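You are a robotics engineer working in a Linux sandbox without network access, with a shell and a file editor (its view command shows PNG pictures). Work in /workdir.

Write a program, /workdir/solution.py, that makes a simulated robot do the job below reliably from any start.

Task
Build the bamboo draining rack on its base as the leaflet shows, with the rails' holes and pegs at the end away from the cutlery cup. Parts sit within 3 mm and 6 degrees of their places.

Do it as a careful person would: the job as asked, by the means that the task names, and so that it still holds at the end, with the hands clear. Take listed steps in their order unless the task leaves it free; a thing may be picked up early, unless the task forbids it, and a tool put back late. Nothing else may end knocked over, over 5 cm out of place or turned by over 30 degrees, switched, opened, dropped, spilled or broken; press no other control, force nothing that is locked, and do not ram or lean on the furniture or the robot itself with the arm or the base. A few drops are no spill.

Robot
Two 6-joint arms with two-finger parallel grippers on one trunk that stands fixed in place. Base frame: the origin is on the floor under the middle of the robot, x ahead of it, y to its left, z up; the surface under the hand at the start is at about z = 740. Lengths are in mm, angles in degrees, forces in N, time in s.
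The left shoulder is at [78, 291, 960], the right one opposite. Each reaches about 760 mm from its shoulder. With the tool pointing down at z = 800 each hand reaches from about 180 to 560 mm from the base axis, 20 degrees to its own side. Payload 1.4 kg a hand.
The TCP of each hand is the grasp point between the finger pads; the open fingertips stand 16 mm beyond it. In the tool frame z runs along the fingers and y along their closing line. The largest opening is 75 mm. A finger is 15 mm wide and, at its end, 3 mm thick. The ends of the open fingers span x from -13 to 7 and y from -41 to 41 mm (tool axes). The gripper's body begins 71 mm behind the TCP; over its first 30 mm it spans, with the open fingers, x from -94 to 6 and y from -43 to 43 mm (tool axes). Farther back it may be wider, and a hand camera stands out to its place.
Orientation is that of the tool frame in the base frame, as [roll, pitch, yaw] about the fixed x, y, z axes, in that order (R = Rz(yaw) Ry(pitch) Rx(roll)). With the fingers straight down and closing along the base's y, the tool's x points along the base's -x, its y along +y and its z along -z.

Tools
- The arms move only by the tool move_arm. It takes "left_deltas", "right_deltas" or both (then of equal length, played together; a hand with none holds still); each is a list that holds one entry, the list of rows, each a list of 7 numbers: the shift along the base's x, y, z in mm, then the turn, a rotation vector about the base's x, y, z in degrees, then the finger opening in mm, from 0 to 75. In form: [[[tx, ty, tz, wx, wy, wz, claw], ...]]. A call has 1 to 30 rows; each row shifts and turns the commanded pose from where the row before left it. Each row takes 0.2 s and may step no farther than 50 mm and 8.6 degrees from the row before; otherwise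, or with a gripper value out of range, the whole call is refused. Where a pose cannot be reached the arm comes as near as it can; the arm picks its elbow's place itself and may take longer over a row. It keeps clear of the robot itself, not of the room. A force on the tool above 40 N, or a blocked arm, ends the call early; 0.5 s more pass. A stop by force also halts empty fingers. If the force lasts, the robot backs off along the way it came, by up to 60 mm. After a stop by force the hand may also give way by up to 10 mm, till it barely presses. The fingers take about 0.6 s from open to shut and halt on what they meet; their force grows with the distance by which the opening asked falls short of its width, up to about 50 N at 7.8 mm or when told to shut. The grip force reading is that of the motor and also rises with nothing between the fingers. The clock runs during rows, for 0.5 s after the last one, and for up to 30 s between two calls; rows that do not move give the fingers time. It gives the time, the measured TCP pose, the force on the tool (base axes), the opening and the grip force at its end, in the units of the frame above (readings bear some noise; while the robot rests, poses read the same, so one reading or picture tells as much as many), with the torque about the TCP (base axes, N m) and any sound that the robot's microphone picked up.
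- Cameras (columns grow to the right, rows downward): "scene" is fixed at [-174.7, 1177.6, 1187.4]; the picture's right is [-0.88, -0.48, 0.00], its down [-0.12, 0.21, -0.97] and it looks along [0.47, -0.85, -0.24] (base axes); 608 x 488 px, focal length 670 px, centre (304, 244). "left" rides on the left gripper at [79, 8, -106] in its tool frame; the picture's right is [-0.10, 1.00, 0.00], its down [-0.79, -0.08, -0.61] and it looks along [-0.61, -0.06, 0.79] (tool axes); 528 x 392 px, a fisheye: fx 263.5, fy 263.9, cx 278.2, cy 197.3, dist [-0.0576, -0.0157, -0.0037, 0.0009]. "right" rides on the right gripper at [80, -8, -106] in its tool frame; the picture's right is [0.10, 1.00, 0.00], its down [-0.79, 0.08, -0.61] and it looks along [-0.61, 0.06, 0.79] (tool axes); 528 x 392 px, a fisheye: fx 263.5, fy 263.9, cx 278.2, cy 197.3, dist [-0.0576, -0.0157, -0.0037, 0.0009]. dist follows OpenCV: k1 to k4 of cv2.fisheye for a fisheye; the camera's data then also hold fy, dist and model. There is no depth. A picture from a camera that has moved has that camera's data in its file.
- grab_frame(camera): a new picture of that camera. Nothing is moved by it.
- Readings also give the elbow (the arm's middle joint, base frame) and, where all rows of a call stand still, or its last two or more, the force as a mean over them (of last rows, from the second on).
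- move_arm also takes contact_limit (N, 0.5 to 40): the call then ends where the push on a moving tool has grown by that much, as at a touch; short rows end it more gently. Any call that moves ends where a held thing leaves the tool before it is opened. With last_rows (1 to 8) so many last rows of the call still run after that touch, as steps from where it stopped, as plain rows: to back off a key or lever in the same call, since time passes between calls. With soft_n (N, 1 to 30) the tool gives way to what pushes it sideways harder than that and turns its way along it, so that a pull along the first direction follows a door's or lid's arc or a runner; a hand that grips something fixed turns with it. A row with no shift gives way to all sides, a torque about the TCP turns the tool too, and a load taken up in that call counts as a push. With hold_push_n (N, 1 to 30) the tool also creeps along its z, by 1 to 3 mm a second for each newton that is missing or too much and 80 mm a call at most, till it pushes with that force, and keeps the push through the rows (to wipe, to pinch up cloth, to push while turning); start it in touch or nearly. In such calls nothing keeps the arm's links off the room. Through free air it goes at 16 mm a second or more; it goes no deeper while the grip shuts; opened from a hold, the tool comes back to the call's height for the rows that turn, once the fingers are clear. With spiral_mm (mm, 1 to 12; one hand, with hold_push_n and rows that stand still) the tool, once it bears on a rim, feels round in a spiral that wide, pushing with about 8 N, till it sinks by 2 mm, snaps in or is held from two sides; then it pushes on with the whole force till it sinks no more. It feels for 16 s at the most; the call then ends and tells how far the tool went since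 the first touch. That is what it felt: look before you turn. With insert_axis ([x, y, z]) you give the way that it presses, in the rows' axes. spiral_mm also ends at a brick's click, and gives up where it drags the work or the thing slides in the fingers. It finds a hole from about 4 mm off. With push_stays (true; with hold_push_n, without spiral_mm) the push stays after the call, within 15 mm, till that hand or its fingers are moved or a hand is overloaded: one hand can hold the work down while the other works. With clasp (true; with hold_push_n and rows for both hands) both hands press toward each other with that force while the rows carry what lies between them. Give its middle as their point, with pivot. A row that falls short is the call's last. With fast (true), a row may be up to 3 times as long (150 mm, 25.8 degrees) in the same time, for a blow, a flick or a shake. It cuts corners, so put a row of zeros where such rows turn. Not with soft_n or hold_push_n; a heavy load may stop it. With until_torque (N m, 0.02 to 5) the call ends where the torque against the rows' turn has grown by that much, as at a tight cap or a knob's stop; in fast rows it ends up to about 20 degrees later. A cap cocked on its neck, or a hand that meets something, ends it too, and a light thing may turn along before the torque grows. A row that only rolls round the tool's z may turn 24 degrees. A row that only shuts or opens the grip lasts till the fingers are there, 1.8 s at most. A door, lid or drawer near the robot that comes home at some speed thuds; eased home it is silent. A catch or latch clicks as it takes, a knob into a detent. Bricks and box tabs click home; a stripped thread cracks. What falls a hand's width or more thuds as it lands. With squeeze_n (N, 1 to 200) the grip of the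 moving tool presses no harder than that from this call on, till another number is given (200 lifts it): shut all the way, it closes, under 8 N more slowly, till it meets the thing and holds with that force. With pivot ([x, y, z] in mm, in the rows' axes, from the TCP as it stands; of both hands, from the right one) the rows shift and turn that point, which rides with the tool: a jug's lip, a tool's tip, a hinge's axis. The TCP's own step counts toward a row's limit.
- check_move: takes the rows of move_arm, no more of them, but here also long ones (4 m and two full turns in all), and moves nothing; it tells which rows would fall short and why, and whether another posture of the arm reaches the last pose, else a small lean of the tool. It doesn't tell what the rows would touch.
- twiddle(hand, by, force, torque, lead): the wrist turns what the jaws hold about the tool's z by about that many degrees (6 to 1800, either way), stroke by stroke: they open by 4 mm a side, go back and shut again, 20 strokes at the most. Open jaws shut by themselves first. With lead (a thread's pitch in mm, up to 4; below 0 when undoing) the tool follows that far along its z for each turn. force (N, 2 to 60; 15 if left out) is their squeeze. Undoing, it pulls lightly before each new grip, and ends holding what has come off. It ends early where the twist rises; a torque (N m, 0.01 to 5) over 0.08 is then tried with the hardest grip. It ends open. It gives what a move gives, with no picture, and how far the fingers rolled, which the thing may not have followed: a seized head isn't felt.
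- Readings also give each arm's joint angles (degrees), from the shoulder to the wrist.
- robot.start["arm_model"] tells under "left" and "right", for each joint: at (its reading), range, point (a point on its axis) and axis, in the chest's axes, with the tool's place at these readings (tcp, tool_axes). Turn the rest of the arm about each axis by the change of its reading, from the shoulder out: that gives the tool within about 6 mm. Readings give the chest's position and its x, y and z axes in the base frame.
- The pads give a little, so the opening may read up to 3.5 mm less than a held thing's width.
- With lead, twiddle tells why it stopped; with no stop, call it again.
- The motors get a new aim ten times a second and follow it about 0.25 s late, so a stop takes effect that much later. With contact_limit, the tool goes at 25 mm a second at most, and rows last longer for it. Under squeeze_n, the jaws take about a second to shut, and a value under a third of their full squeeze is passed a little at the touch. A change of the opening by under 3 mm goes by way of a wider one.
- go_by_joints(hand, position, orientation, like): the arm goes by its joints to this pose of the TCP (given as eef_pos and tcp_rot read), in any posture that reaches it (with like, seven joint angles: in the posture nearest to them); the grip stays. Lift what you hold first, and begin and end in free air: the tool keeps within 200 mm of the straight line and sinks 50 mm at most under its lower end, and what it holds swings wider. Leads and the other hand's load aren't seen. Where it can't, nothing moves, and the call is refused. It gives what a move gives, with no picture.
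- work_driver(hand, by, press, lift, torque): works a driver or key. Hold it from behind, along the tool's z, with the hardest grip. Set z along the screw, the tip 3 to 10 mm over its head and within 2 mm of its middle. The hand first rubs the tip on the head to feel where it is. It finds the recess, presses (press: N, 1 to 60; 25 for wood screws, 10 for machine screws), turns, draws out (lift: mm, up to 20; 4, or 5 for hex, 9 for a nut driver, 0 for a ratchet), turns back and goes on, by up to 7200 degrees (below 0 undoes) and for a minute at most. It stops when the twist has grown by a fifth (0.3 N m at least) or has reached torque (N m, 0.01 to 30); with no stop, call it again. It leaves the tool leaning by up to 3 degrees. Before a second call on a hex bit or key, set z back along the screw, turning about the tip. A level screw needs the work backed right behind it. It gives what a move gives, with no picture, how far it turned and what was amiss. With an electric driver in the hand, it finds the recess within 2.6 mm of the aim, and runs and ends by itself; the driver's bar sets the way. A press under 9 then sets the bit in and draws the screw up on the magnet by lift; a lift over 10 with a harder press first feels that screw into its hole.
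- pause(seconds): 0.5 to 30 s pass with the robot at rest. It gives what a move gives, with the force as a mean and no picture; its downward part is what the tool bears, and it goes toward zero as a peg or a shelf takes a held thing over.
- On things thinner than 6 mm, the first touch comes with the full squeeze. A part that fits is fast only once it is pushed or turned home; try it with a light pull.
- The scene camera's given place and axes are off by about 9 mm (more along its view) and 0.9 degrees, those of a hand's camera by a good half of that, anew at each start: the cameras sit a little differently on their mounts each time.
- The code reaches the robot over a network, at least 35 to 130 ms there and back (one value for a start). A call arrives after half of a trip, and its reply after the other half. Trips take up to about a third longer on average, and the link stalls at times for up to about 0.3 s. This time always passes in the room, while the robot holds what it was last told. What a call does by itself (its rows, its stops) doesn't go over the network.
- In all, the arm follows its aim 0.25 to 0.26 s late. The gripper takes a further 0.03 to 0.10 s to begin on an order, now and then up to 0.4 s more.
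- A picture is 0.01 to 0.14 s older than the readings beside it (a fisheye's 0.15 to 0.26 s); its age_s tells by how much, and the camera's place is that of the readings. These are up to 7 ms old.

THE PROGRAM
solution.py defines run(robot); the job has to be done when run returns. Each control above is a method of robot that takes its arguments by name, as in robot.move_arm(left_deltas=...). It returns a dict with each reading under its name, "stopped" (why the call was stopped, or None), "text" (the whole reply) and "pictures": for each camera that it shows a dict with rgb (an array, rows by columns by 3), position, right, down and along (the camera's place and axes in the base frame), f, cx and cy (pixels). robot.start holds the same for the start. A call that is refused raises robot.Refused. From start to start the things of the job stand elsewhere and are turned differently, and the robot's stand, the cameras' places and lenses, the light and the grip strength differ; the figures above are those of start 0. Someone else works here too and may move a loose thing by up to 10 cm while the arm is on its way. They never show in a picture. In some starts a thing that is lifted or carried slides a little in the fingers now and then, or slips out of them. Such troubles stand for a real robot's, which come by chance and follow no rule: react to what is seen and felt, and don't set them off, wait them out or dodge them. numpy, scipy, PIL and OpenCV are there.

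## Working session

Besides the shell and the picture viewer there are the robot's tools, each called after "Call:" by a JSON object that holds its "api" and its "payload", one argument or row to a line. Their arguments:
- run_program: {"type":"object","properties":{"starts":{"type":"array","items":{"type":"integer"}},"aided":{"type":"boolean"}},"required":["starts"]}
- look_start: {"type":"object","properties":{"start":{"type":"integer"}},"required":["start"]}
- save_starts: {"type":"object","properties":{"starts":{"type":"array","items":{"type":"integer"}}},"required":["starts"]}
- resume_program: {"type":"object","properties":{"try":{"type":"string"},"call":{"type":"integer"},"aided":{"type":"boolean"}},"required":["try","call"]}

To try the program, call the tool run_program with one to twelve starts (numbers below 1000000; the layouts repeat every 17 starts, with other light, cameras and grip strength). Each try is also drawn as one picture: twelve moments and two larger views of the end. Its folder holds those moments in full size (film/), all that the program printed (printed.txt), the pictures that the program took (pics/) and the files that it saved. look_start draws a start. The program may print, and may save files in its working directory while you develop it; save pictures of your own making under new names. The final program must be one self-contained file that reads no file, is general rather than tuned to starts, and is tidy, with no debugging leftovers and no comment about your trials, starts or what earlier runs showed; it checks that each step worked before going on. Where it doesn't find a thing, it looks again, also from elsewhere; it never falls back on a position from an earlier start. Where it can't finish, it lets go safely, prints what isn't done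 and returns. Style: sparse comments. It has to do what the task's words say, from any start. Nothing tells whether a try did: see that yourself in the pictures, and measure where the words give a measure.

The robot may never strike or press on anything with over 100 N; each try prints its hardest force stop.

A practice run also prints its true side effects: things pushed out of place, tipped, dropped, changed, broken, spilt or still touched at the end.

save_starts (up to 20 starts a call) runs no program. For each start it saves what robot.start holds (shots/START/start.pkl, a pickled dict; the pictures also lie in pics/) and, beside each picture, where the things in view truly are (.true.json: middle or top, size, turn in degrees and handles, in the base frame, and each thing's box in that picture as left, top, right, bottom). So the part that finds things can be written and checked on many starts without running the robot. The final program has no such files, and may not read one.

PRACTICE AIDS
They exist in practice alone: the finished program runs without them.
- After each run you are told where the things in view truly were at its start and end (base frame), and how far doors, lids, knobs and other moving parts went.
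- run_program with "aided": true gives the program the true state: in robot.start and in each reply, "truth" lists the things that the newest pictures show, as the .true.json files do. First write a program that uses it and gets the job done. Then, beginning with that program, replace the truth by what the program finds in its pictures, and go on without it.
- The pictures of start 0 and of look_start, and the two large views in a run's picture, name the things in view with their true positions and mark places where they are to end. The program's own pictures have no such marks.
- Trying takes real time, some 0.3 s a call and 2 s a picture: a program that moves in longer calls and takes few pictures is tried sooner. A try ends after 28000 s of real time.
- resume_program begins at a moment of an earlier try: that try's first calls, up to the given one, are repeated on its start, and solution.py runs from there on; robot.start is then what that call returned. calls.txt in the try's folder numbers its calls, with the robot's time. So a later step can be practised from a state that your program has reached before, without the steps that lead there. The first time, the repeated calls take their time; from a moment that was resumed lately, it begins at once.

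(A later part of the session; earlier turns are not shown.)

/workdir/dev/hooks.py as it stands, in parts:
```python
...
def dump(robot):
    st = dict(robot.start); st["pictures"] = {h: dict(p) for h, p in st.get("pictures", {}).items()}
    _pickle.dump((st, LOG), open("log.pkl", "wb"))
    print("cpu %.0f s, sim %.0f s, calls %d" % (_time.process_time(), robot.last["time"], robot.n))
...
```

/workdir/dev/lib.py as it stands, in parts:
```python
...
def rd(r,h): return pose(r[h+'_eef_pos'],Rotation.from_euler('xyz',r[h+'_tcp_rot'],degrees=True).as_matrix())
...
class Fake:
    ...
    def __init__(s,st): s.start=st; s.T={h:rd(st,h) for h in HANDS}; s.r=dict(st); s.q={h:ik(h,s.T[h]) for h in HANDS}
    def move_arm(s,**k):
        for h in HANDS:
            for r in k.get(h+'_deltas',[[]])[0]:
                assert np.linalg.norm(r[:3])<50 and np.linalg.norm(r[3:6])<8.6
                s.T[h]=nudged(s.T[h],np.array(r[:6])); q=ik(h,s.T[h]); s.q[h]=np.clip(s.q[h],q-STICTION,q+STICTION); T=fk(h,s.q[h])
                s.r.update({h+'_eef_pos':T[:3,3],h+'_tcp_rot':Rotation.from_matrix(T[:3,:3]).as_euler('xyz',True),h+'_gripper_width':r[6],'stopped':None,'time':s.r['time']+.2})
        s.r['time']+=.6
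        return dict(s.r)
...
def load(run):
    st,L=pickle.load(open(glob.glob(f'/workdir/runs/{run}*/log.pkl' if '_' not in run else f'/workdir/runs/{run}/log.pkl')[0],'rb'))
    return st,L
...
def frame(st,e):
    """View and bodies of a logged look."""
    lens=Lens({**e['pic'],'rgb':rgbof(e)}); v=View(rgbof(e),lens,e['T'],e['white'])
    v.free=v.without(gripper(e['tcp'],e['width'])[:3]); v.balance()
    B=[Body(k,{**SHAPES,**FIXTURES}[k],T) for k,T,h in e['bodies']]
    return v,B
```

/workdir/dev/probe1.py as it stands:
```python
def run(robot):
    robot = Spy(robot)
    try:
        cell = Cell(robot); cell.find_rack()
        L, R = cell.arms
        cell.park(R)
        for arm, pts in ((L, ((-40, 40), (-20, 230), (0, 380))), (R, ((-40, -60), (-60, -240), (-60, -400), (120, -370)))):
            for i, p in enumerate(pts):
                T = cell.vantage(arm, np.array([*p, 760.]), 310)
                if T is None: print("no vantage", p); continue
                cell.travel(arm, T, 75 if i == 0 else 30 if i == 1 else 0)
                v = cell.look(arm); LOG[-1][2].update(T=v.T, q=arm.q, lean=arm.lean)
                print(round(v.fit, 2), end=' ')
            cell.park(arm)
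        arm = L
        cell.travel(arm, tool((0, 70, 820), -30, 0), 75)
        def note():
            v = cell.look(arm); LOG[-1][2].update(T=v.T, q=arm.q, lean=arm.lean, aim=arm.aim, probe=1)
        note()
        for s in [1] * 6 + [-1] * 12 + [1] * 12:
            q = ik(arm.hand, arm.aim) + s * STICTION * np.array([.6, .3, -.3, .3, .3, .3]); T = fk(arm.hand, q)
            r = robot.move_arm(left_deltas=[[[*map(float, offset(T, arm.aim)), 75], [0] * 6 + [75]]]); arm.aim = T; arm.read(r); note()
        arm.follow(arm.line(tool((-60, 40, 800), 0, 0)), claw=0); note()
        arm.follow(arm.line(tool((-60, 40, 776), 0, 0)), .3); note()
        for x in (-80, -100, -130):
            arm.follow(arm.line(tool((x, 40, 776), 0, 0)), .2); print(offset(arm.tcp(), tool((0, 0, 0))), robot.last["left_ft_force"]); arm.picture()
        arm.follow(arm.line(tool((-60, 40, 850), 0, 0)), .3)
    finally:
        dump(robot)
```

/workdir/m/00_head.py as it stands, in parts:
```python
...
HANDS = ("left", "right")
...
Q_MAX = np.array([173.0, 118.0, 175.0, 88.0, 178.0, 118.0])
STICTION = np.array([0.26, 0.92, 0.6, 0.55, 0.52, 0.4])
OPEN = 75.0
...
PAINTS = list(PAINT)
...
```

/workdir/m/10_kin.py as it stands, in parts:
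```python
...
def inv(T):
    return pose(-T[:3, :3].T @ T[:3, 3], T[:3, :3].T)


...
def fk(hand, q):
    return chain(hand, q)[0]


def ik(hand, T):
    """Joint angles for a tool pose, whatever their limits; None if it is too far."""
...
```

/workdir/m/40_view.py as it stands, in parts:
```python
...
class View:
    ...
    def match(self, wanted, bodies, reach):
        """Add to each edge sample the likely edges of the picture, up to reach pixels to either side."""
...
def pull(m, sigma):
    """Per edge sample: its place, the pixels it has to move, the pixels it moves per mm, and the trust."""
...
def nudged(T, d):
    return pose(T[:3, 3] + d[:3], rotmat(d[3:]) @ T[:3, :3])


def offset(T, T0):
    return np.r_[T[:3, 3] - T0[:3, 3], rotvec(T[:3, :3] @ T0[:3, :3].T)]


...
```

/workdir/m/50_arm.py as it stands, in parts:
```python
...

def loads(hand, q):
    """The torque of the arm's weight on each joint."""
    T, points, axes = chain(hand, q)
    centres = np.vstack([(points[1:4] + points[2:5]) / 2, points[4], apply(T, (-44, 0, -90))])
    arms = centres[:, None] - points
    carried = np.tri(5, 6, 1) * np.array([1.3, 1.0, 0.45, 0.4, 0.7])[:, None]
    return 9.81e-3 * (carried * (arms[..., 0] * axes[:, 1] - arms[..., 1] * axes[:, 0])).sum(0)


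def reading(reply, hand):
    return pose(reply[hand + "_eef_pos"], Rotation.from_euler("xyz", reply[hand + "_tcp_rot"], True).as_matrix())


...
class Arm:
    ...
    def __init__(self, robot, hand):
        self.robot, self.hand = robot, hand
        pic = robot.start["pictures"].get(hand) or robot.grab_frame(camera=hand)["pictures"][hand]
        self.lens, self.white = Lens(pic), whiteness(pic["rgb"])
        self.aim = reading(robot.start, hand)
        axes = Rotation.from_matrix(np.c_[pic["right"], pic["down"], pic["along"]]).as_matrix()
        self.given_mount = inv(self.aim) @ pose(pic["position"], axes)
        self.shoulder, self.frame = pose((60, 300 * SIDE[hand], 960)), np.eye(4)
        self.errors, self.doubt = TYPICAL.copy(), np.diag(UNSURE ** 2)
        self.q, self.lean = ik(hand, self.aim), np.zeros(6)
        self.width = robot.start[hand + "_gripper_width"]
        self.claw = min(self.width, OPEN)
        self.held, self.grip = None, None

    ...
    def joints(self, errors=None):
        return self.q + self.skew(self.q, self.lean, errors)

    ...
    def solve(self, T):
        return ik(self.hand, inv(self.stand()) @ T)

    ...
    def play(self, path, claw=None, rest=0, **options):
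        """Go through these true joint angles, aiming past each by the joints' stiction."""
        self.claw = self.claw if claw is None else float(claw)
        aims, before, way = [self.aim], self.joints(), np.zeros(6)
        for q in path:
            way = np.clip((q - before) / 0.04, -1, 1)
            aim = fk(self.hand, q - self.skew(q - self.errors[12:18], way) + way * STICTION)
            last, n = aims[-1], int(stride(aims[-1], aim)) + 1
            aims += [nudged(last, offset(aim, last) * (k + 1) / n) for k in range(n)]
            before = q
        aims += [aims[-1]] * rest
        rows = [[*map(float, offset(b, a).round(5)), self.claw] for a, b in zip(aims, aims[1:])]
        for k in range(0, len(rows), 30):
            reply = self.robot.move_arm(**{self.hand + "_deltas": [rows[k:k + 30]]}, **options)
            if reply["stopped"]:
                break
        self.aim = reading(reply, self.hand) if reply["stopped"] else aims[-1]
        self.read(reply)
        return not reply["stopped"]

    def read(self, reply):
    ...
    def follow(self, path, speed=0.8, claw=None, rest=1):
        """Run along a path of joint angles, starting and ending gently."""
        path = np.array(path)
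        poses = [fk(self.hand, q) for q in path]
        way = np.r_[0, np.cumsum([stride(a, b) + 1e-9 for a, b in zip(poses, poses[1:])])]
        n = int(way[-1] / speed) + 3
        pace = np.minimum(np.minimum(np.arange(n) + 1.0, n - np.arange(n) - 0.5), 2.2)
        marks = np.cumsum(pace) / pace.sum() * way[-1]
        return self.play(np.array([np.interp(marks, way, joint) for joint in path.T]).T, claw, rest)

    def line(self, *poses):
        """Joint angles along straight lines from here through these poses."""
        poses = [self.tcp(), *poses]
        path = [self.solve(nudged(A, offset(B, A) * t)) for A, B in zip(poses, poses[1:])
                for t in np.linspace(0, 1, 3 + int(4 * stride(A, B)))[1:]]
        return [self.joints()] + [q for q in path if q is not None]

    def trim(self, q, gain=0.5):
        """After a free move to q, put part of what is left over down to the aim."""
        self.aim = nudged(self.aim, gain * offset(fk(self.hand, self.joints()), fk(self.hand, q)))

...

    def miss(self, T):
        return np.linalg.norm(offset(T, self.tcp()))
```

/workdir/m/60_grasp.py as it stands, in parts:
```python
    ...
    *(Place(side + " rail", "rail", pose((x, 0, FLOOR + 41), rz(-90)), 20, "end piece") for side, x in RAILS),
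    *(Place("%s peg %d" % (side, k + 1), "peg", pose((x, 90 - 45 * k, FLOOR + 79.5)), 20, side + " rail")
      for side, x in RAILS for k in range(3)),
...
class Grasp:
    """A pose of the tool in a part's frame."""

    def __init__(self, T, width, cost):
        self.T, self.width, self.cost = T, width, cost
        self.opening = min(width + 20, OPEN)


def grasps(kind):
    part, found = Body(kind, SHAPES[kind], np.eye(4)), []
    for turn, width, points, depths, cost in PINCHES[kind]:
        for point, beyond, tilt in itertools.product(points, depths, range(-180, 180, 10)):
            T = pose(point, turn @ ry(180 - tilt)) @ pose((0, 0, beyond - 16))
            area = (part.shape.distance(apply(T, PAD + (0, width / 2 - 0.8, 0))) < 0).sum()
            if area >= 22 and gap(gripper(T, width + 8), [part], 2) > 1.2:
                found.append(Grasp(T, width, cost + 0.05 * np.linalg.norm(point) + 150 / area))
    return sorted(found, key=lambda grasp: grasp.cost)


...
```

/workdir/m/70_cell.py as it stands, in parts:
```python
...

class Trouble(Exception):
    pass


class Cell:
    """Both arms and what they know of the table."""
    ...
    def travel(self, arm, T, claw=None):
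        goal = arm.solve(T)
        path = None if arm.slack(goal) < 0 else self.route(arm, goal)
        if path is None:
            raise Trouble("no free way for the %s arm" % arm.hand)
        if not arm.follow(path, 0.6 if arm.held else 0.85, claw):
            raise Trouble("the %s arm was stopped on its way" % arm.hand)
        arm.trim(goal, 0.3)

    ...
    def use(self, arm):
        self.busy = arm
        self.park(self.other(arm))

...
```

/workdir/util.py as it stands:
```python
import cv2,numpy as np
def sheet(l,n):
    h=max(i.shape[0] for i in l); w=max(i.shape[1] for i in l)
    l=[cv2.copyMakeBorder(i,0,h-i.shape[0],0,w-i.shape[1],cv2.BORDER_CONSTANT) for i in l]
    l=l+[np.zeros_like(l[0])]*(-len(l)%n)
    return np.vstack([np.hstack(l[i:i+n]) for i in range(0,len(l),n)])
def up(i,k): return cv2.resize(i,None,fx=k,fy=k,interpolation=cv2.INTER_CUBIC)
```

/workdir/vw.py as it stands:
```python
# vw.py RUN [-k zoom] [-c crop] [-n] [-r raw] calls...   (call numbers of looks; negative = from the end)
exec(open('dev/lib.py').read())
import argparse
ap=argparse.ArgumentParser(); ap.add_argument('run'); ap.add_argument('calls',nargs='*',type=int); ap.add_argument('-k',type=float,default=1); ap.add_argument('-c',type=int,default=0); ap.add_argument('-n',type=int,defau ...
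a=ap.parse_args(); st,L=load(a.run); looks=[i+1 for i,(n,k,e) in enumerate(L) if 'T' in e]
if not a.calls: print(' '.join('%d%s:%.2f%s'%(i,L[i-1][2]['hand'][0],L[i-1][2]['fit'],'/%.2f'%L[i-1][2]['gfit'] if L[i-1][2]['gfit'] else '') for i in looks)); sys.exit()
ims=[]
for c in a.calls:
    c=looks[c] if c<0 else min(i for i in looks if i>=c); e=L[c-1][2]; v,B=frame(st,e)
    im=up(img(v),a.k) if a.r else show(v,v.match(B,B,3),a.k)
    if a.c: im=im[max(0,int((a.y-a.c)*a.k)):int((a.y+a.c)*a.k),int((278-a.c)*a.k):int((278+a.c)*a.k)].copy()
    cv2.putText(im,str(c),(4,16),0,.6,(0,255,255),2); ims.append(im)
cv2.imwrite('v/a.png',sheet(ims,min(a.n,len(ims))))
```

```bash
cd /workdir; python - <<'E'
import re
L=open('runs/010_start1/printed.txt').read().split('\n')
out=[]
for l in L:
    if 'cup' in l and l.startswith('@'): break
    out.append(re.sub(r'-?\d+\.\d*',lambda m:'%.1f'%float(m.group()),re.sub(r' +',' ',l)).replace('[ ','[').replace(' ]',']'))
print('\n'.join(out)[:7000])
E
```

```text
@24 24s right end piece ['r', 'r'] 12
 0 [-3.0 -2.8 15.3] [0.8 0.9 7.9] [1.2 1.0 -0.8 0.1 -0.1 0.1]
 seen [2.2 0.5 -1.0 0.3 -0.6 -0.2]
 end 15.0 [0.6 113.0 0.8] [1.1 0.5 -0.6 -0.2 -0.8 -0.0]
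@45 65s left end piece ['l', 'l'] 12
 0 [2.2 0.1 16.9] [-0.5 0.2 5.5] [-0.1 0.6 -0.3 0.0 0.1 0.0]
 seen [-0.2 -0.2 -0.3 -0.1 -0.0 -0.1]
 end 22.0 [0.7 86.8 0.9] [-0.0 -0.3 -0.2 -0.1 -1.0 -0.2]
@69 103s near rail ['l', 'l'] 20
 0 [3.9 -2.8 27.7] [-2.0 -0.3 12.5] [-1.4 0.0 -0.0 0.3 0.2 -0.3]
 seen [-0.6 1.3 0.2 0.4 0.3 -0.2]
 end 32.0 [0.6 144.8 1.0] [-0.7 1.1 0.6 -0.3 1.0 -0.1]
@92 134s far rail ['l', 'l'] 20
 0 [-0.8 0.6 23.0] [-0.4 0.1 16.9] [-0.2 1.1 0.1 -0.1 -0.3 -0.1]
 seen [-0.4 1.1 0.2 -0.2 -0.3 0.1]
 end 13.0 [0.5 152.1 1.0] [-0.5 0.6 -0.2 -0.3 0.5 0.1]
@112 163s far peg 1 ['r', 'r'] 12
 0 [1.1 -0.0 22.2] [0.4 0.1 16.0] [1.9 1.4 2.0 0.2 -0.2 -0.2]
 seen [1.0 1.1 2.2 0.3 -0.3 0.0]
 end 1.0 [0.5 31.2 0.9] [-0.4 0.5 3.2 -0.6 0.2 0.0]
@133 197s far peg 2 ['r', 'r'] 12
 0 [0.9 0.4 23.7] [-0.4 0.9 13.7] [-0.3 0.8 2.6 0.1 -0.2 -0.0]
 seen [-0.1 0.4 2.7 0.0 -0.1 -0.0]
 1 [-1.4 1.0 23.3] [-1.2 1.2 23.1] [-1.2 1.2 23.1 0.2 -0.2 0.2]
 seen [-1.1 0.9 22.8 0.2 -0.2 0.2]
 2 [-0.3 0.1 23.5] [0.1 1.4 22.7] [0.1 1.4 22.7 0.3 -0.2 0.2]
 seen [0.7 1.1 22.6 0.3 -0.3 0.0]
 3 [-0.9 -0.1 22.8] [0.2 -1.0 16.9] [0.9 -0.7 4.4 -0.0 -0.0 -0.0]
 seen [-0.1 -0.4 4.4 -0.0 0.1 0.0]
 4 [0.2 0.0 25.6] [0.9 -1.1 14.0] [-0.4 -0.8 4.0 0.3 -0.4 0.0]
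 seen [-0.7 -0.8 4.4 0.3 -0.4 0.1]
 5 [-0.6 -0.7 23.1] [0.8 -0.3 21.9] [0.8 -0.3 21.9 0.3 -0.5 -0.2]
 seen [-0.1 -0.5 21.4 0.0 -0.3 -0.0]
 6 [1.2 -0.2 26.6] [-0.6 -1.7 9.4] [-1.0 -0.1 4.2 0.1 -0.2 0.0]
 seen [-0.7 -0.6 4.5 0.1 -0.2 -0.1]
 7 [1.0 2.9 21.8] [0.1 1.3 16.1] [0.2 0.7 2.5 0.5 -0.5 0.1]
 seen [-0.2 0.4 2.5 0.4 -0.5 0.1]
 8 [0.8 -0.1 24.3] [1.0 0.1 16.2] [0.7 0.9 2.7 0.2 -0.2 -0.0]
 seen [0.2 0.8 2.4 0.2 -0.1 0.1]
 9 [2.8 2.0 28.1] [0.5 -0.0 14.6] [-0.1 1.3 3.2 0.2 -0.1 0.1]
 seen [-0.2 0.4 2.9 0.2 -0.0 0.1]
 10 [-0.4 0.1 22.8] [-0.1 1.2 22.2] [-0.1 1.2 22.2 0.4 -0.6 0.0]
 seen [0.3 0.9 20.1 3.2 -2.1 0.0]
 11 [1.0 0.8 23.6] [1.4 -0.0 21.5] [1.4 -0.0 21.5 0.5 -0.5 -0.1]
 seen [0.8 0.5 22.6 0.3 -0.4 -0.0]
 seen [-1.8 -2.8 23.6 -1.7 0.7 -0.0]
 end 6.0 [0.7 31.0 0.9] [-0.2 0.1 1.5 -0.4 0.2 0.0]
@246 328s far peg 3 ['r', 'r'] 12
 0 [-0.0 -0.8 23.4] [0.9 0.1 16.1] [0.2 1.1 2.6 0.2 -0.2 0.1]
 seen [0.1 0.8 2.7 0.2 -0.2 -0.0]
 1 [-0.0 0.0 24.3] [-0.1 -0.0 12.5] [0.4 0.0 2.6 0.2 -0.2 -0.1]
 seen [0.3 0.6 2.8 0.2 -0.2 0.0]
 2 [0.4 0.4 24.0] [-0.1 0.3 14.6] [-0.3 0.7 2.7 0.3 -0.4 0.1]
 seen [0.0 0.5 2.9 0.1 -0.4 -0.2]
 3 [-0.6 0.6 24.5] [1.0 0.1 14.2] [1.1 1.0 2.9 0.3 -0.2 -0.0]
 seen [0.4 1.1 2.6 0.2 -0.2 -0.0]
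 4 [0.1 0.4 24.1] [-0.0 0.5 15.5] [-0.0 0.6 2.5 -0.0 -0.0 0.0]
 seen [0.3 0.5 2.7 -0.0 -0.1 0.0]
 5 [0.2 0.7 24.5] [0.2 -0.1 14.1] [0.6 0.3 3.1 0.2 -0.4 0.0]
 seen [0.2 0.0 2.8 0.2 -0.3 0.1]
 6 [1.4 1.8 25.7] [0.2 0.5 19.4] [0.2 0.5 19.4 0.2 -0.1 0.0]
 seen [-0.8 0.2 19.5 -0.5 0.7 0.1]
 7 [-0.9 -0.5 23.2] [0.1 -0.4 15.2] [0.2 0.3 3.1 0.2 -0.2 0.1]
 seen [-0.1 0.5 2.9 0.1 -0.2 -0.0]
 8 [0.1 1.1 23.8] [-0.7 -0.1 14.1] [0.2 -0.2 3.0 0.2 -0.2 -0.1]
 seen [-0.0 -0.2 2.9 0.2 -0.2 0.1]
 9 [-1.2 -0.6 20.2] [-0.1 0.7 19.7] [-0.1 0.7 19.7 0.2 -0.2 -0.1]
 seen [-0.6 0.0 19.4 -0.0 0.0 -0.1]
 10 [-2.0 -1.2 22.2] [-0.2 0.6 19.5] [-0.2 0.6 19.5 0.1 -0.2 -0.0]
 seen [-1.0 -0.5 19.7 -0.1 0.1 -0.0]
 11 [-0.6 1.1 22.2] [0.8 2.1 21.8] [0.8 2.1 21.8 0.3 -0.5 0.0]
 seen [1.5 2.1 21.6 0.7 -1.1 -0.1]
 seen [1.8 1.9 27.8 0.6 -0.9 -0.1]
 end -30.0 [0.1 30.0 0.0] [-0.1 0.1 -0.2 0.4 0.3 -0.0]
@353 449s near peg 1 ['r', 'r'] 12
 0 [1.0 -0.9 24.9] [-0.8 -1.5 11.5] [-0.6 -0.7 3.9 0.1 -0.1 0.1]
 seen [-1.2 -1.2 2.9 -1.7 1.6 0.5]
 1 [0.8 0.4 23.3] [0.8 0.8 22.4] [0.8 0.8 22.4 0.5 -0.2 -0.1]
 seen [0.5 0.1 22.2 0.5 -0.4 -0.0]
 2 [0.1 -0.5 24.0] [0.2 -0.1 21.0] [0.2 -0.1 21.0 0.2 -0.1 -0.1]
 seen [-0.9 -1.0 20.9 -1.0 1.0 -0.0]
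 3 [-0.5 -0.7 24.4] [0.0 -0.3 19.8] [0.0 -0.3 19.8 0.4 -0.1 0.0]
 seen [-0.4 -0.5 19.8 0.2 0.1 0.1]
 4 [2.0 2.3 26.6] [-1.3 -0.6 10.3] [-0.8 -0.3 3.1 0.4 -0.1 0.1]
 seen [-0.3 -0.1 4.0 0.6 -0.1 0.1]
 5 [-0.1 -0.1 22.9] [-0.8 -1.4 19.6] [-0.8 -1.4 19.6 0.1 0.0 0.1]
 seen [-1.2 -1.6 19.5 0.2 -0.1 0.2]
 6 [-1.5 -1.8 22.1] [0.0 0.8 12.7] [1.7 0.8 1.3 0.3 -0.2 -0.1]
 seen [0.9 1.1 1.2 0.3 -0.1 0.0]
 end 5.0 [0.7 31.0 0.9] [-0.2 0.3 1.6 0.0 0.3 0.0]
@422 529s near peg 2 ['r', 'r'] 12
 0 [2.4 2.0 27.8] [0.4 -0.1 12.8] [-0.3 0.6 2.3 0.1 -0.0 0.1]
 seen [-0.2 0.4 2.5 0.1 0.0 -0.1]
 1 [-2.9 -1.4 21.3] [-0.3 0.9 19.2] [-0.3 0.9 19.2 0.4 -0.4 0.1]
 seen [-0.8 1.1 19.3 0.4 -0.4 0.3]
 2 [-1.1 0.7 22.2] [-1.2 -0.4 20.7] [-1.2 -0.4 20.7 0.3 -0.1 0.0]
 seen [-1.8 -0.4 20.6 0.1 -0.1 0.1]
 3 [2.1 1.8 28.5] [-0.5 -1.7 20.8] [-0.5 -1.7 20.8 -0.0 -0.1 -0.1]
 seen [-0.6 -2.0 20.8 -0.1 -0.2 -0.1]
 4 [0.5 1.0 26.2] [0.5 -0.4 11.6] [-0.1 0.2 2.5 0.3 -0.2 0.0]
 seen [-0.1 0.5 2.6 0.3 -0.2 -0.1]
 5 [0.2 0.2 24.4] [0.9 0.5 13.9] [0.9 0.1 2.6 0.4 -0.3 0.0]
 seen [0.2 0.2 2.7 0.3 -0.3 -0.1]
 6 [-1.5 -2.2 21.0] [2.3 1.4 21.1] [2.3 1.4 21.1 0.5 -0.6 -0.2]
 seen [1.8 0.9 20.9 0.3 -0.7 -0.1]
 7 [4.4 4.5 29.8] [0.3 0.3 14.7] [0.3 0.6 2.6 0.3 -0.1 -0.1]
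 seen [0.2 0.5 2.7 0.3 -0.1 -0.1]
 8 [-0.4 -0.3 25.4] [0.9 0.6 14.5] [1.4 0.3 2.5 0.3 -0.3 -0.1]
 seen [0.5 0.5 2.6 0.3 -0.1 -0.1]
 9 [0.2 1.2 23.8] [0.1 1.2 16.1] [-0.2 1.0 2.3 0.4 -0.1 0.1]
 seen [0.2 0.7 2.5 0.5 -0.1 -0.1]
 10 [0.1 0.1 25.2] [0.2 -0.3 19.9] [0.2 -0.3 19.9 -0.0 -0.1 -0.1]
 seen [0.0 -0.4 19.8 -0.3 -0.1 -0.1]
 11 [-0.1 -0.3 21.6] [-0.9 1.2 19.4] [-0.9 1.2 19.4 0.2 -0.1 0.1]
 seen [-0.7 -0.0 19.3 0.0 -0.1 -0.1]
 seen [-1.1 -0.2 26.3 0.2 0.2 -0.1]
 end 5.0 [0.7 28.2 1.0] [-0.2 0.0 0.5 -0.2 0.1 -0.0]
@538 664s near peg 3 ['r', 'r'] 12
 0 [0.1 0.1 24.3] [-1.3 -1.2 19.2] [-1.3 -1.2 19.2 -0.2 0.0 0.0]
 seen [-1.2 -1.6 19.1 -0.2 0.1 0.0]
 1 [0.6 0.6 23.4] [0.2 0.1 14.5] [0.4 -0.3 1.2 0.2 -0.3 -0.1]
 seen [0.5 0.2 1.1 0.2 -0.2 0.0]
 end 5.0 [0.7 29.4 1.0] [-0.1 0.2 0.7 0.0 0.0 0.0]
```

View /workdir/runs/010_start1/film.png

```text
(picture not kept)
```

```bash
cd /workdir
cat > t13.py <<'E'
exec(open('dev/lib.py').read())
st,L=load('010'); C={h:rd(st,h) for h in HANDS}; Q={h:ik(h,C[h]) for h in HANDS}; D=[]
for i,(n,k,e) in enumerate(L):
    if n!='move_arm': continue
    h='left' if 'left_deltas' in k else 'right'; cs=[]
    for r in k[h+'_deltas'][0]: C[h]=nudged(C[h],np.array(r[:6])); cs.append(ik(h,C[h]))
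    q=ik(h,rd(e,h))
    if 'want' in e: D.append((i,h,np.array(cs),Q[h],q,offset(e['got'],e['want']),offset(e['want'],e['t0']),e['time']))
    Q[h]=q
pickle.dump(D,open('/tmp/D.pkl','wb'))
import matplotlib; matplotlib.use('Agg'); import matplotlib.pyplot as P
f,ax=P.subplots(2,3,figsize=(13,7))
S=[d for d in D if d[1]=='right' and 112<d[0]<570 and (d[6][2]>0 or len(d[2])<6)]
for j,a in enumerate(ax.ravel()):
    a.scatter([np.clip(d[4][j]-d[3][j],-2.5,2.5) for d in S],[d[2][-1,j]-d[4][j] for d in S],c=[d[0] for d in S],s=9); a.axhline(STICTION[j]); a.axhline(-STICTION[j]); a.set_title('J%d cmd-q vs moved'%(j+1)); a.grid()
P.tight_layout(); P.savefig('v/a.png',dpi=75)
E
python t13.py
```

```text
Traceback (most recent call last):
  File "/workdir/t13.py", line 11, in <module>
    import matplotlib; matplotlib.use('Agg'); import matplotlib.pyplot as P
    ^^^^^^^^^^^^^^^^^
ModuleNotFoundError: No module named 'matplotlib'
```

```bash
cd /workdir && cat >> util.py <<'E'
def scatter(x,y,xl,yl,c=None,title='',h=(),size=(330,250),line=False):
    W,H=size; im=np.full((H,W,3),255,np.uint8); f=lambda a,b:(int((a-xl[0])/(xl[1]-xl[0])*(W-1)),int((yl[1]-b)/(yl[1]-yl[0])*(H-1)))
    for v in (0,*h): cv2.line(im,f(xl[0],v),f(xl[1],v),(190,190,190))
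    cv2.line(im,f(0,yl[0]),f(0,yl[1]),(190,190,190)); cv2.rectangle(im,(0,0),(W-1,H-1),(0,0,0))
    c=np.zeros(len(x)) if c is None else np.array(c,float); col=cv2.applyColorMap(np.uint8(255*(c-c.min())/(np.ptp(c)+1e-9))[None],cv2.COLORMAP_JET)[0]
    for a,b,k in zip(np.clip(x,*xl),np.clip(y,*yl),col): cv2.circle(im,f(a,b),2,tuple(map(int,k)),-1)
    cv2.putText(im,title,(4,14),0,.45,(0,0,0)); return im
E
python - <<'E'
s=open('/workdir/t13.py').read()
s=s[:s.index('import matplotlib')]+'''S=[d for d in D if d[1]=='right' and 112<d[0]<570 and (d[6][2]>0 or len(d[2])<6)]
cv2.imwrite('v/a.png',sheet([scatter([d[4][j]-d[3][j] for d in S],[d[2][-1,j]-d[4][j] for d in S],(-2.5,2.5),(-1.5,1.5),[d[0] for d in S],'J%d cmd-q vs moved'%(j+1),(STICTION[j],-STICTION[j])) for j in range(6)],3))
'''
open('/workdir/t13.py','w').write(s)
E
python t13.py
```

```text
(no output)
```

View /workdir/v/a.png

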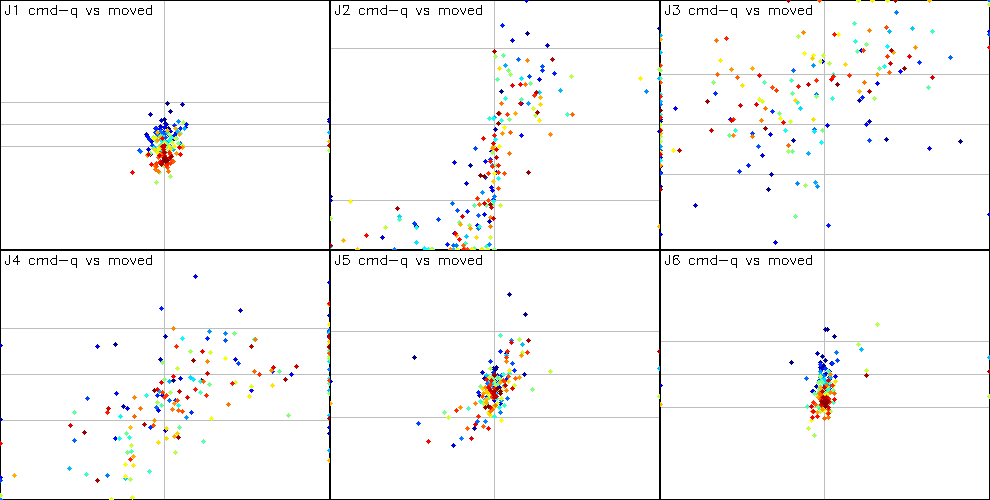

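```bash
cd /workdir && cat > t14.py <<'E'
exec(open('dev/lib.py').read())
from scipy.optimize import minimize
D=pickle.load(open('/tmp/D.pkl','rb'))
def jac(h,q):
    T=fk(h,q); return np.array([offset(fk(h,q+d),T) for d in .01*np.eye(6)]).T/.01
for hand in HANDS[::-1]:
  X=[]
  for i,h,cs,q0,q,err,mv,t in D:
    if h!=hand or i>570: continue
    free=mv[2]>0 or len(cs)<6 or np.linalg.norm(mv[:3])>28
    s=np.sign(q-q0); ok=(np.abs(q-q0)>.12)&free&((cs*s).max(0)-cs[-1]*s<.03)
    X.append((np.linalg.inv(jac(h,q)),s,ok,cs[-1]-q,len(cs),np.linalg.norm(mv[:3]),loads(h,q)))
  def run(p,show=False):
    walk,wr,ou,our,tau,jn=np.exp(p); x=np.r_[STICTION,np.zeros(12)]; P=np.diag([.3**2]*6+[1]*3+[.04]*3+[ou**2]*3+[our**2]*3); ll=0; H_=[]
    for Ji,s,ok,y,n,dist,ld in X:
        k=np.exp(-(n*.2+.5)/tau); F=np.diag([1]*12+[k]*6); x=F@x; P=F@P@F+np.diag([0]*6+[walk**2]*3+[wr**2]*3+[(1-k*k)*ou**2]*3+[(1-k*k)*our**2]*3)
        if ok.any():
            H=np.c_[np.diag(s),Ji,Ji][ok]; S=H@P@H.T+jn**2*np.eye(ok.sum()); r=y[ok]-H@x; K=P@H.T@np.linalg.inv(S); x=x+K@r; P=P-K@S@K.T; ll+=r@np.linalg.solve(S,r)+np.linalg.slogdet(S)[1]
        H_.append(x[6:12])
    if show: print(hand,len(X),'S',x[:6],np.sqrt(np.diag(P))[:6]); print(np.array(H_)[::max(1,len(X)//6)])
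    return ll
  r=minimize(run,np.log([.1,.02,.7,.1,3,.08]),method='Nelder-Mead',options=dict(maxfev=300)); print('walk,wr,ou,our,tau,jn',np.exp(r.x).round(3).tolist()); run(r.x,True)
E
python t14.py
```

```text
walk,wr,ou,our,tau,jn [0.059, 0.007, 0.601, 0.15, 0.634, 0.165]
right 298 S [0.14 0.92 0.47 0.54 0.36 0.41] [0.04 0.02 0.03 0.02 0.04 0.05]
[[ 0.48 -0.52 -0.51  0.05  0.04 -0.01]
 [ 1.1   0.46  1.4   0.   -0.29 -0.06]
 [ 0.53 -0.34  1.43  0.09 -0.27 -0.04]
 [ 0.47 -1.23  1.71  0.17 -0.31  0.01]
 [ 0.75 -1.68  1.27  0.23 -0.3   0.05]
 [ 0.59 -1.69  1.31  0.23 -0.26  0.06]
 [ 1.09 -1.97  1.2   0.18 -0.19  0.09]]
walk,wr,ou,our,tau,jn [0.16, 0.0, 0.905, 0.018, 0.022, 0.178]
left 44 S [0.31 0.94 0.6  0.52 0.44 0.51] [0.07 0.05 0.06 0.05 0.07 0.09]
[[ 0.14  0.26  0.15 -0.03  0.01 -0.07]
 [-0.17  0.18  0.61 -0.01 -0.1  -0.11]
 [-0.03 -0.17  1.11 -0.04 -0.09 -0.12]
 [ 0.27 -0.21  0.93 -0.04 -0.1  -0.12]
 [ 0.13 -0.26  1.93 -0.04 -0.16 -0.13]
 [ 1.05 -0.72  2.28 -0.1  -0.23 -0.12]
 [ 0.82 -0.85  2.62 -0.12 -0.24 -0.08]]
```

```bash
cd /workdir && sed -n 30,31p runs/010_start1/calls.txt | cut -c1-400; for d in 1 2; do sed "s/np.array(r\[:6\])/np.round(r[:6],$d)/" t13.py > /tmp/t.py; python /tmp/t.py; sed 's/HANDS\[::-1\]/["right"]/; s/len(X)\/\/6/len(X)\/\/3/' t14.py > /tmp/t.py; python /tmp/t.py; done
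```

```text
30 45.5 s move_arm
31 47.3 s move_arm
walk,wr,ou,our,tau,jn [0.036, 0.054, 0.668, 0.213, 2.143, 0.174]
right 298 S [0.14 0.92 0.44 0.5  0.4  0.42] [0.04 0.02 0.03 0.03 0.05 0.07]
[[ 0.46 -0.49 -0.48  0.05  0.04 -0.  ]
 [ 0.93  0.44  1.52  0.03  0.27  0.16]
 [ 0.6   0.48  1.99  0.09 -0.31 -0.45]
 [ 0.58  0.45  1.63  0.18 -0.25 -0.84]]
walk,wr,ou,our,tau,jn [0.069, 0.0, 0.723, 0.134, 0.404, 0.155]
right 298 S [0.14 0.92 0.48 0.53 0.36 0.4 ] [0.03 0.02 0.03 0.02 0.03 0.05]
[[ 0.48 -0.51 -0.5   0.05  0.04 -0.01]
 [ 0.41 -0.5   1.61  0.04 -0.3  -0.06]
 [ 0.84 -2.13  1.26  0.1  -0.3  -0.01]
 [ 1.47 -2.44  1.11  0.11 -0.27  0.  ]]
```

```bash
cd /workdir && python - <<'E'
import re
def sub(f,a,b):
    s=open(f).read(); assert a in s,(f,a); open(f,'w').write(s.replace(a,b))
def between(f,a,b,new):
    s=open(f).read(); i=s.index(a); j=s.index(b,i) if b else len(s); open(f,'w').write(s[:i]+new+s[j:])
open('dev/ed.py','w').write('''def sub(f,a,b):
    s=open(f).read(); assert a in s,(f,a); open(f,'w').write(s.replace(a,b))
def between(f,a,b,new):
    s=open(f).read(); i=s.index(a); j=s.index(b,i) if b else len(s); open(f,'w').write(s[:i]+new+s[j:])
''')
sub('m/00_head.py','[0.26, 0.92, 0.6, 0.55, 0.52, 0.4]','[0.22, 0.92, 0.52, 0.53, 0.42, 0.42]')
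sub('m/60_grasp.py','FLOOR + 79.5)), 20,','FLOOR + 81.5)), 18,')
sub('m/60_grasp.py','''    def __init__(self, T, width, cost):
        self.T, self.width, self.cost = T, width, cost
''','''    def __init__(self, T, width, cost=0.0, leeway=2.0):
        self.T, self.width, self.cost, self.leeway = T, width, cost, leeway
''')
sub('m/60_grasp.py','''                found.append(Grasp(T, width, cost + 0.05 * np.linalg.norm(point) + 150 / area))''','''                found.append(Grasp(T, width, cost + 0.05 * np.linalg.norm(point) + 150 / area, min(1 + area / 150, 2.5)))''')
between('m/50_arm.py','    def trim','    def miss','''    def trim(self, q):
        """After a free move to q, put part of what is left over down to a drift of the aim."""
        self.trims += 1
        left = offset(fk(self.hand, self.joints()), fk(self.hand, q))
        self.aim = nudged(self.aim, left if self.trims == 1 else np.clip(left, -4, 4) / min(self.trims, 8))

    def reach(self, T, close=np.inf, speed=0.3):
        """Go straight to T through free air, in up to four goes."""
        for _ in range(4):
            path = self.line(T)
            self.follow(path, speed)
            self.trim(path[-1])
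            if self.miss(T) < close:
                break

''')
sub('m/50_arm.py','self.held, self.grip = None, None','self.held, self.grip, self.grasp, self.trims = None, None, None, 1')
sub('m/50_arm.py','''        self.aim = reading(reply, self.hand) if reply["stopped"] else aims[-1]
        self.read(reply)
        return not reply["stopped"]
''','''        self.aim, self.trims = (reading(reply, self.hand), 0) if reply["stopped"] else (aims[-1], self.trims)
        self.read(reply)
        if self.held and self.claw == 0 and not self.holds():
            raise Trouble("the %s slipped out of the %s hand" % (self.held.kind, self.hand))
        if reply["stopped"]:
            raise Trouble("the %s arm was stopped: %s" % (self.hand, reply["stopped"]))

    def holds(self):
        return max(self.grasp.width - 6, 0.25) < self.width < self.grasp.width + 6
''')
sub('m/50_arm.py','        return self.play(np.array','        self.play(np.array')
sub('m/50_arm.py','def loads(','class Trouble(Exception):\n    pass\n\n\ndef loads(')
sub('m/70_cell.py','class Trouble(Exception):\n    pass\n\n\n','')
sub('m/70_cell.py','''        if not arm.follow(path, 0.6 if arm.held else 0.85, claw):
            raise Trouble("the %s arm was stopped on its way" % arm.hand)
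        arm.trim(goal, 0.3)''','''        arm.follow(path, 0.6 if arm.held else 0.85, claw)
        arm.trim(goal)''')
E
cat > t15.py <<'E'
exec(open('dev/lib.py').read())
st,L=load('010'); last={}
for i,(n,k,e) in enumerate(L):
    if n!='move_arm': continue
    h='left' if 'left_deltas' in k else 'right'; c=k[h+'_deltas'][0][-1][6]
    if c!=last.get(h) and (i<140 or i>560): print('(%d %s %g: %.1f %.0fN)'%(i+1,h[0],c,e[h+'_gripper_width'],e[h+'_gripper_force']),end=' ')
    last[h]=c
print(); print(L[30][2]['text'][:900])
E
python t15.py; python vw.py 010 | cut -c1-900
```

```text
(5 r 75: 75.0 0N) (6 l 0: 0.0 46N) (14 r 0: 0.0 46N) (25 r 32: 32.1 0N) (30 r 0: 11.3 60N) (43 r 32: 32.3 0N) (47 l 32: 32.1 0N) (54 l 0: 11.1 60N) (67 l 32: 32.1 0N) (70 l 40: 40.0 0N) (77 l 0: 19.7 60N) (90 l 40: 39.8 0N) (97 l 0: 19.6 60N) (110 l 40: 39.6 0N) (118 r 0: 10.6 60N) (131 r 32: 31.6 0N) (564 r 32: 31.6 0N) (567 r 72: 71.7 0N) (574 r 0: 51.7 60N) (679 r 72: 71.5 0N) (682 r 23: 23.2 0N) (689 r 0: 2.0 60N) (788 r 23: 23.0 0N) 
time: 47.3
left_eef_pos: [286.5, 389.3, 988.2]
left_tcp_rot: [179.9, 0.4, -159.0]
left_ft_force: [2.8, 0.2, -0.3]
left_torque: [0.07, -0.02, -0.06]
left_gripper_width: 0.0
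left_gripper_force: 46.7
left_joint angles: [-21.3, 3.0, 0.0, 99.6, 77.1, 90.1, -0.3]
left_elbow: [91.0, 312.0, 1223.9]
right_eef_pos: [515.4, -384.2, 814.9]
right_tcp_rot: [-179.4, 3.0, 146.0]
right_ft_force: [-0.1, 0.3, -2.1]
right_torque: [0.03, -0.08, 0.03]
right_gripper_width: 11.3
right_gripper_force: 60.7
right_joint angles: [-11.9, 58.1, 0.0, 55.3, 64.0, 91.7, 22.1]
right_elbow: [298.9, -350.0, 1098.9]
right joints allow a turn about the tool's z of: [90.0, -140.0]
chest position: [-0.1, -0.1, 960.0]
chest axes: [[1.0, 0.0, 0.0], [0.0, 1.0, 0.0], [0.0, 0.0, 1.0]]
8l:0.68 10l:0.62 12l:0.68 16r:0.61 18r:0.60 20r:0.57 22r:0.55 24r:0.59 26r:0.60 28r:0.64 32r:0.62/0.65 34r:0.53/0.42 38r:0.55/0.37 41r:0.59/0.53 45r:0.60 48l:0.68 50l:0.64 56l:0.69/0.60 58l:0.71/0.39 62l:0.68/0.36 65l:0.72/0.45 69l:0.61 71l:0.63 73l:0.64 79l:0.61/0.56 81l:0.65/0.48 85l:0.65/0.57 88l:0.67/0.57 92l:0.58 94l:0.60 96l:0.59 99l:0.61/0.65 101l:0.68/0.53 105l:0.71/0.53 108l:0.67/0.55 112l:0.68 115r:0.61 117r:0.64 120r:0.60/0.59 122r:0.71/0.52 126r:0.70/0.46 129r:0.69/0.49 133r:0.70 135r:0.66 137r:0.63 143r:0.63/0.76 145r:0.65/0.50 149r:0.63/0.47 152r:0.63/0.53 154r:0.63/0.49 156r:0.64/0.49 158r:0.64/0.47 160r:0.64/0.53 164r:0.64/0.47 166r:0.64/0.53 168r:0.65/0.52 172r:0.63/0.41 175r:0.65/0.46 177r:0.65/0.49 181r:0.63/0.49 184r:0.64/0.45 186r:0.64/0.50 190r:0.64/0.41 192r:0.64/0.44 194r:0.64/0.55 198r:0.64/0.54 201r:0.64/0.44 203r:0.64/0.50 207r:0.64/0.48 210r:0.64/0.53 212r:0.6
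```

```bash
cd /workdir && python vw.py 010 38 85 126 578 692 69 -k 1.3 -c 150 -y 150 -n 3
```

```text
(no output)
```

View /workdir/v/a.png

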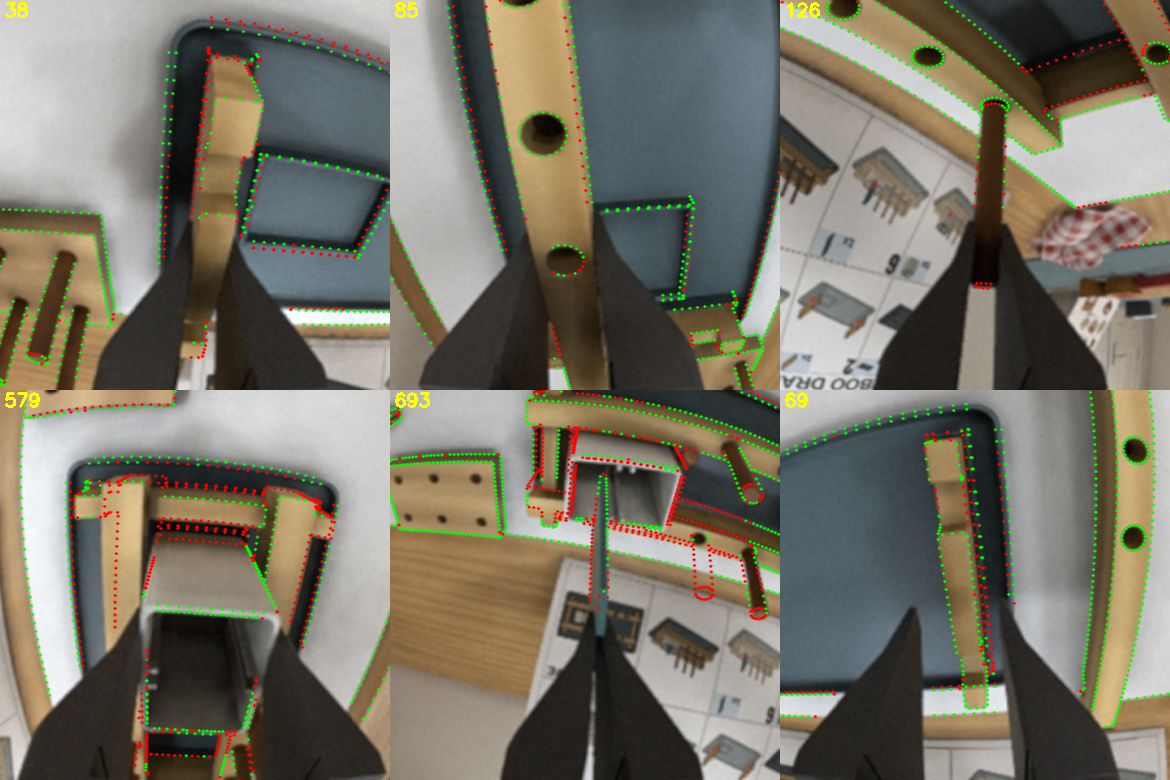

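```bash
cd /workdir && cat > t12.py <<'E'
exec(open('dev/lib.py').read())
st,L=load('010')
for c in (73,79,85,105,38,62):
    e=L[c-1][2]; v,B=frame(st,e); p=min(B[5:],key=lambda b:np.linalg.norm(b.T[:3,3]-e['tcp'][:3,3]))
    m=v.match([p],B,5); P,miss,sl,tr=pull(m,2.5); loc=m['local']; h=p.shape.half; o=[]
    for nm,k in (('y+',(loc[:,1]>h[1]-.1)&(loc[:,2]>h[2]-.1)),('y-',(loc[:,1]<-h[1]+.1)&(loc[:,2]>h[2]-.1)),('hole',(np.abs(loc[:,1])<8)&(np.abs(loc[:,0])<100)&(p.kind=='rail'))):
        k=k&(tr>.3)
        if k.any():
            out=np.where(m['paint'][0]==PAINTS.index('bamboo'),1,-1)[k]; o.append('%s n%d out %.2f px %.2f mm'%(nm,k.sum(),np.median(miss[k]*out),np.median(miss[k]*out/np.linalg.norm(sl[k],axis=1))))
    print(c,p.kind,o)
print([ (i+1,np.round([T[0,3] for k,T,h in e['bodies'] if k=='rail'],1).tolist()) for i,(n,k,e) in enumerate(L) if 'T' in e and i>110][::14])
E
python t12.py; python vw.py 010 85 38 -k 4 -c 65 -y 80
```

```text
73 rail ['y+ n5 out 0.98 px 0.36 mm', 'y- n44 out -0.44 px -0.21 mm', 'hole n48 out 0.72 px 0.33 mm']
79 rail ['y- n25 out 0.24 px 0.12 mm', 'hole n40 out 0.58 px 0.22 mm']
85 rail ['y+ n6 out -0.09 px -0.03 mm', 'y- n23 out 0.18 px 0.08 mm', 'hole n39 out 0.48 px 0.19 mm']
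105 rail ['y+ n12 out 0.14 px 0.04 mm', 'y- n30 out 0.22 px 0.17 mm', 'hole n48 out 0.83 px 0.27 mm']
38 end piece ['y+ n3 out -0.11 px -0.04 mm', 'y- n4 out 0.01 px 0.00 mm']
62 end piece ['y+ n5 out -0.07 px -0.02 mm', 'y- n6 out 0.06 px 0.02 mm']
[(112, [-41.5, 42.7]), (154, [-41.9, 43.2]), (192, [-41.7, 42.0]), (232, [-41.5, 42.5]), (266, [-41.6, 42.9]), (301, [-38.4, 43.0]), (339, [-37.4, 43.8]), (379, [-41.6, 40.3]), (415, [-41.8, 39.7]), (455, [-42.0, 39.4]), (495, [-41.9, 39.3]), (534, [-41.8, 39.2]), (576, [-41.8, 39.8]), (616, [-41.9, 39.6]), (653, [-41.8, 39.8]), (693, [-41.8, 39.8]), (728, [-42.2, 39.3]), (765, [-42.3, 39.2])]
```

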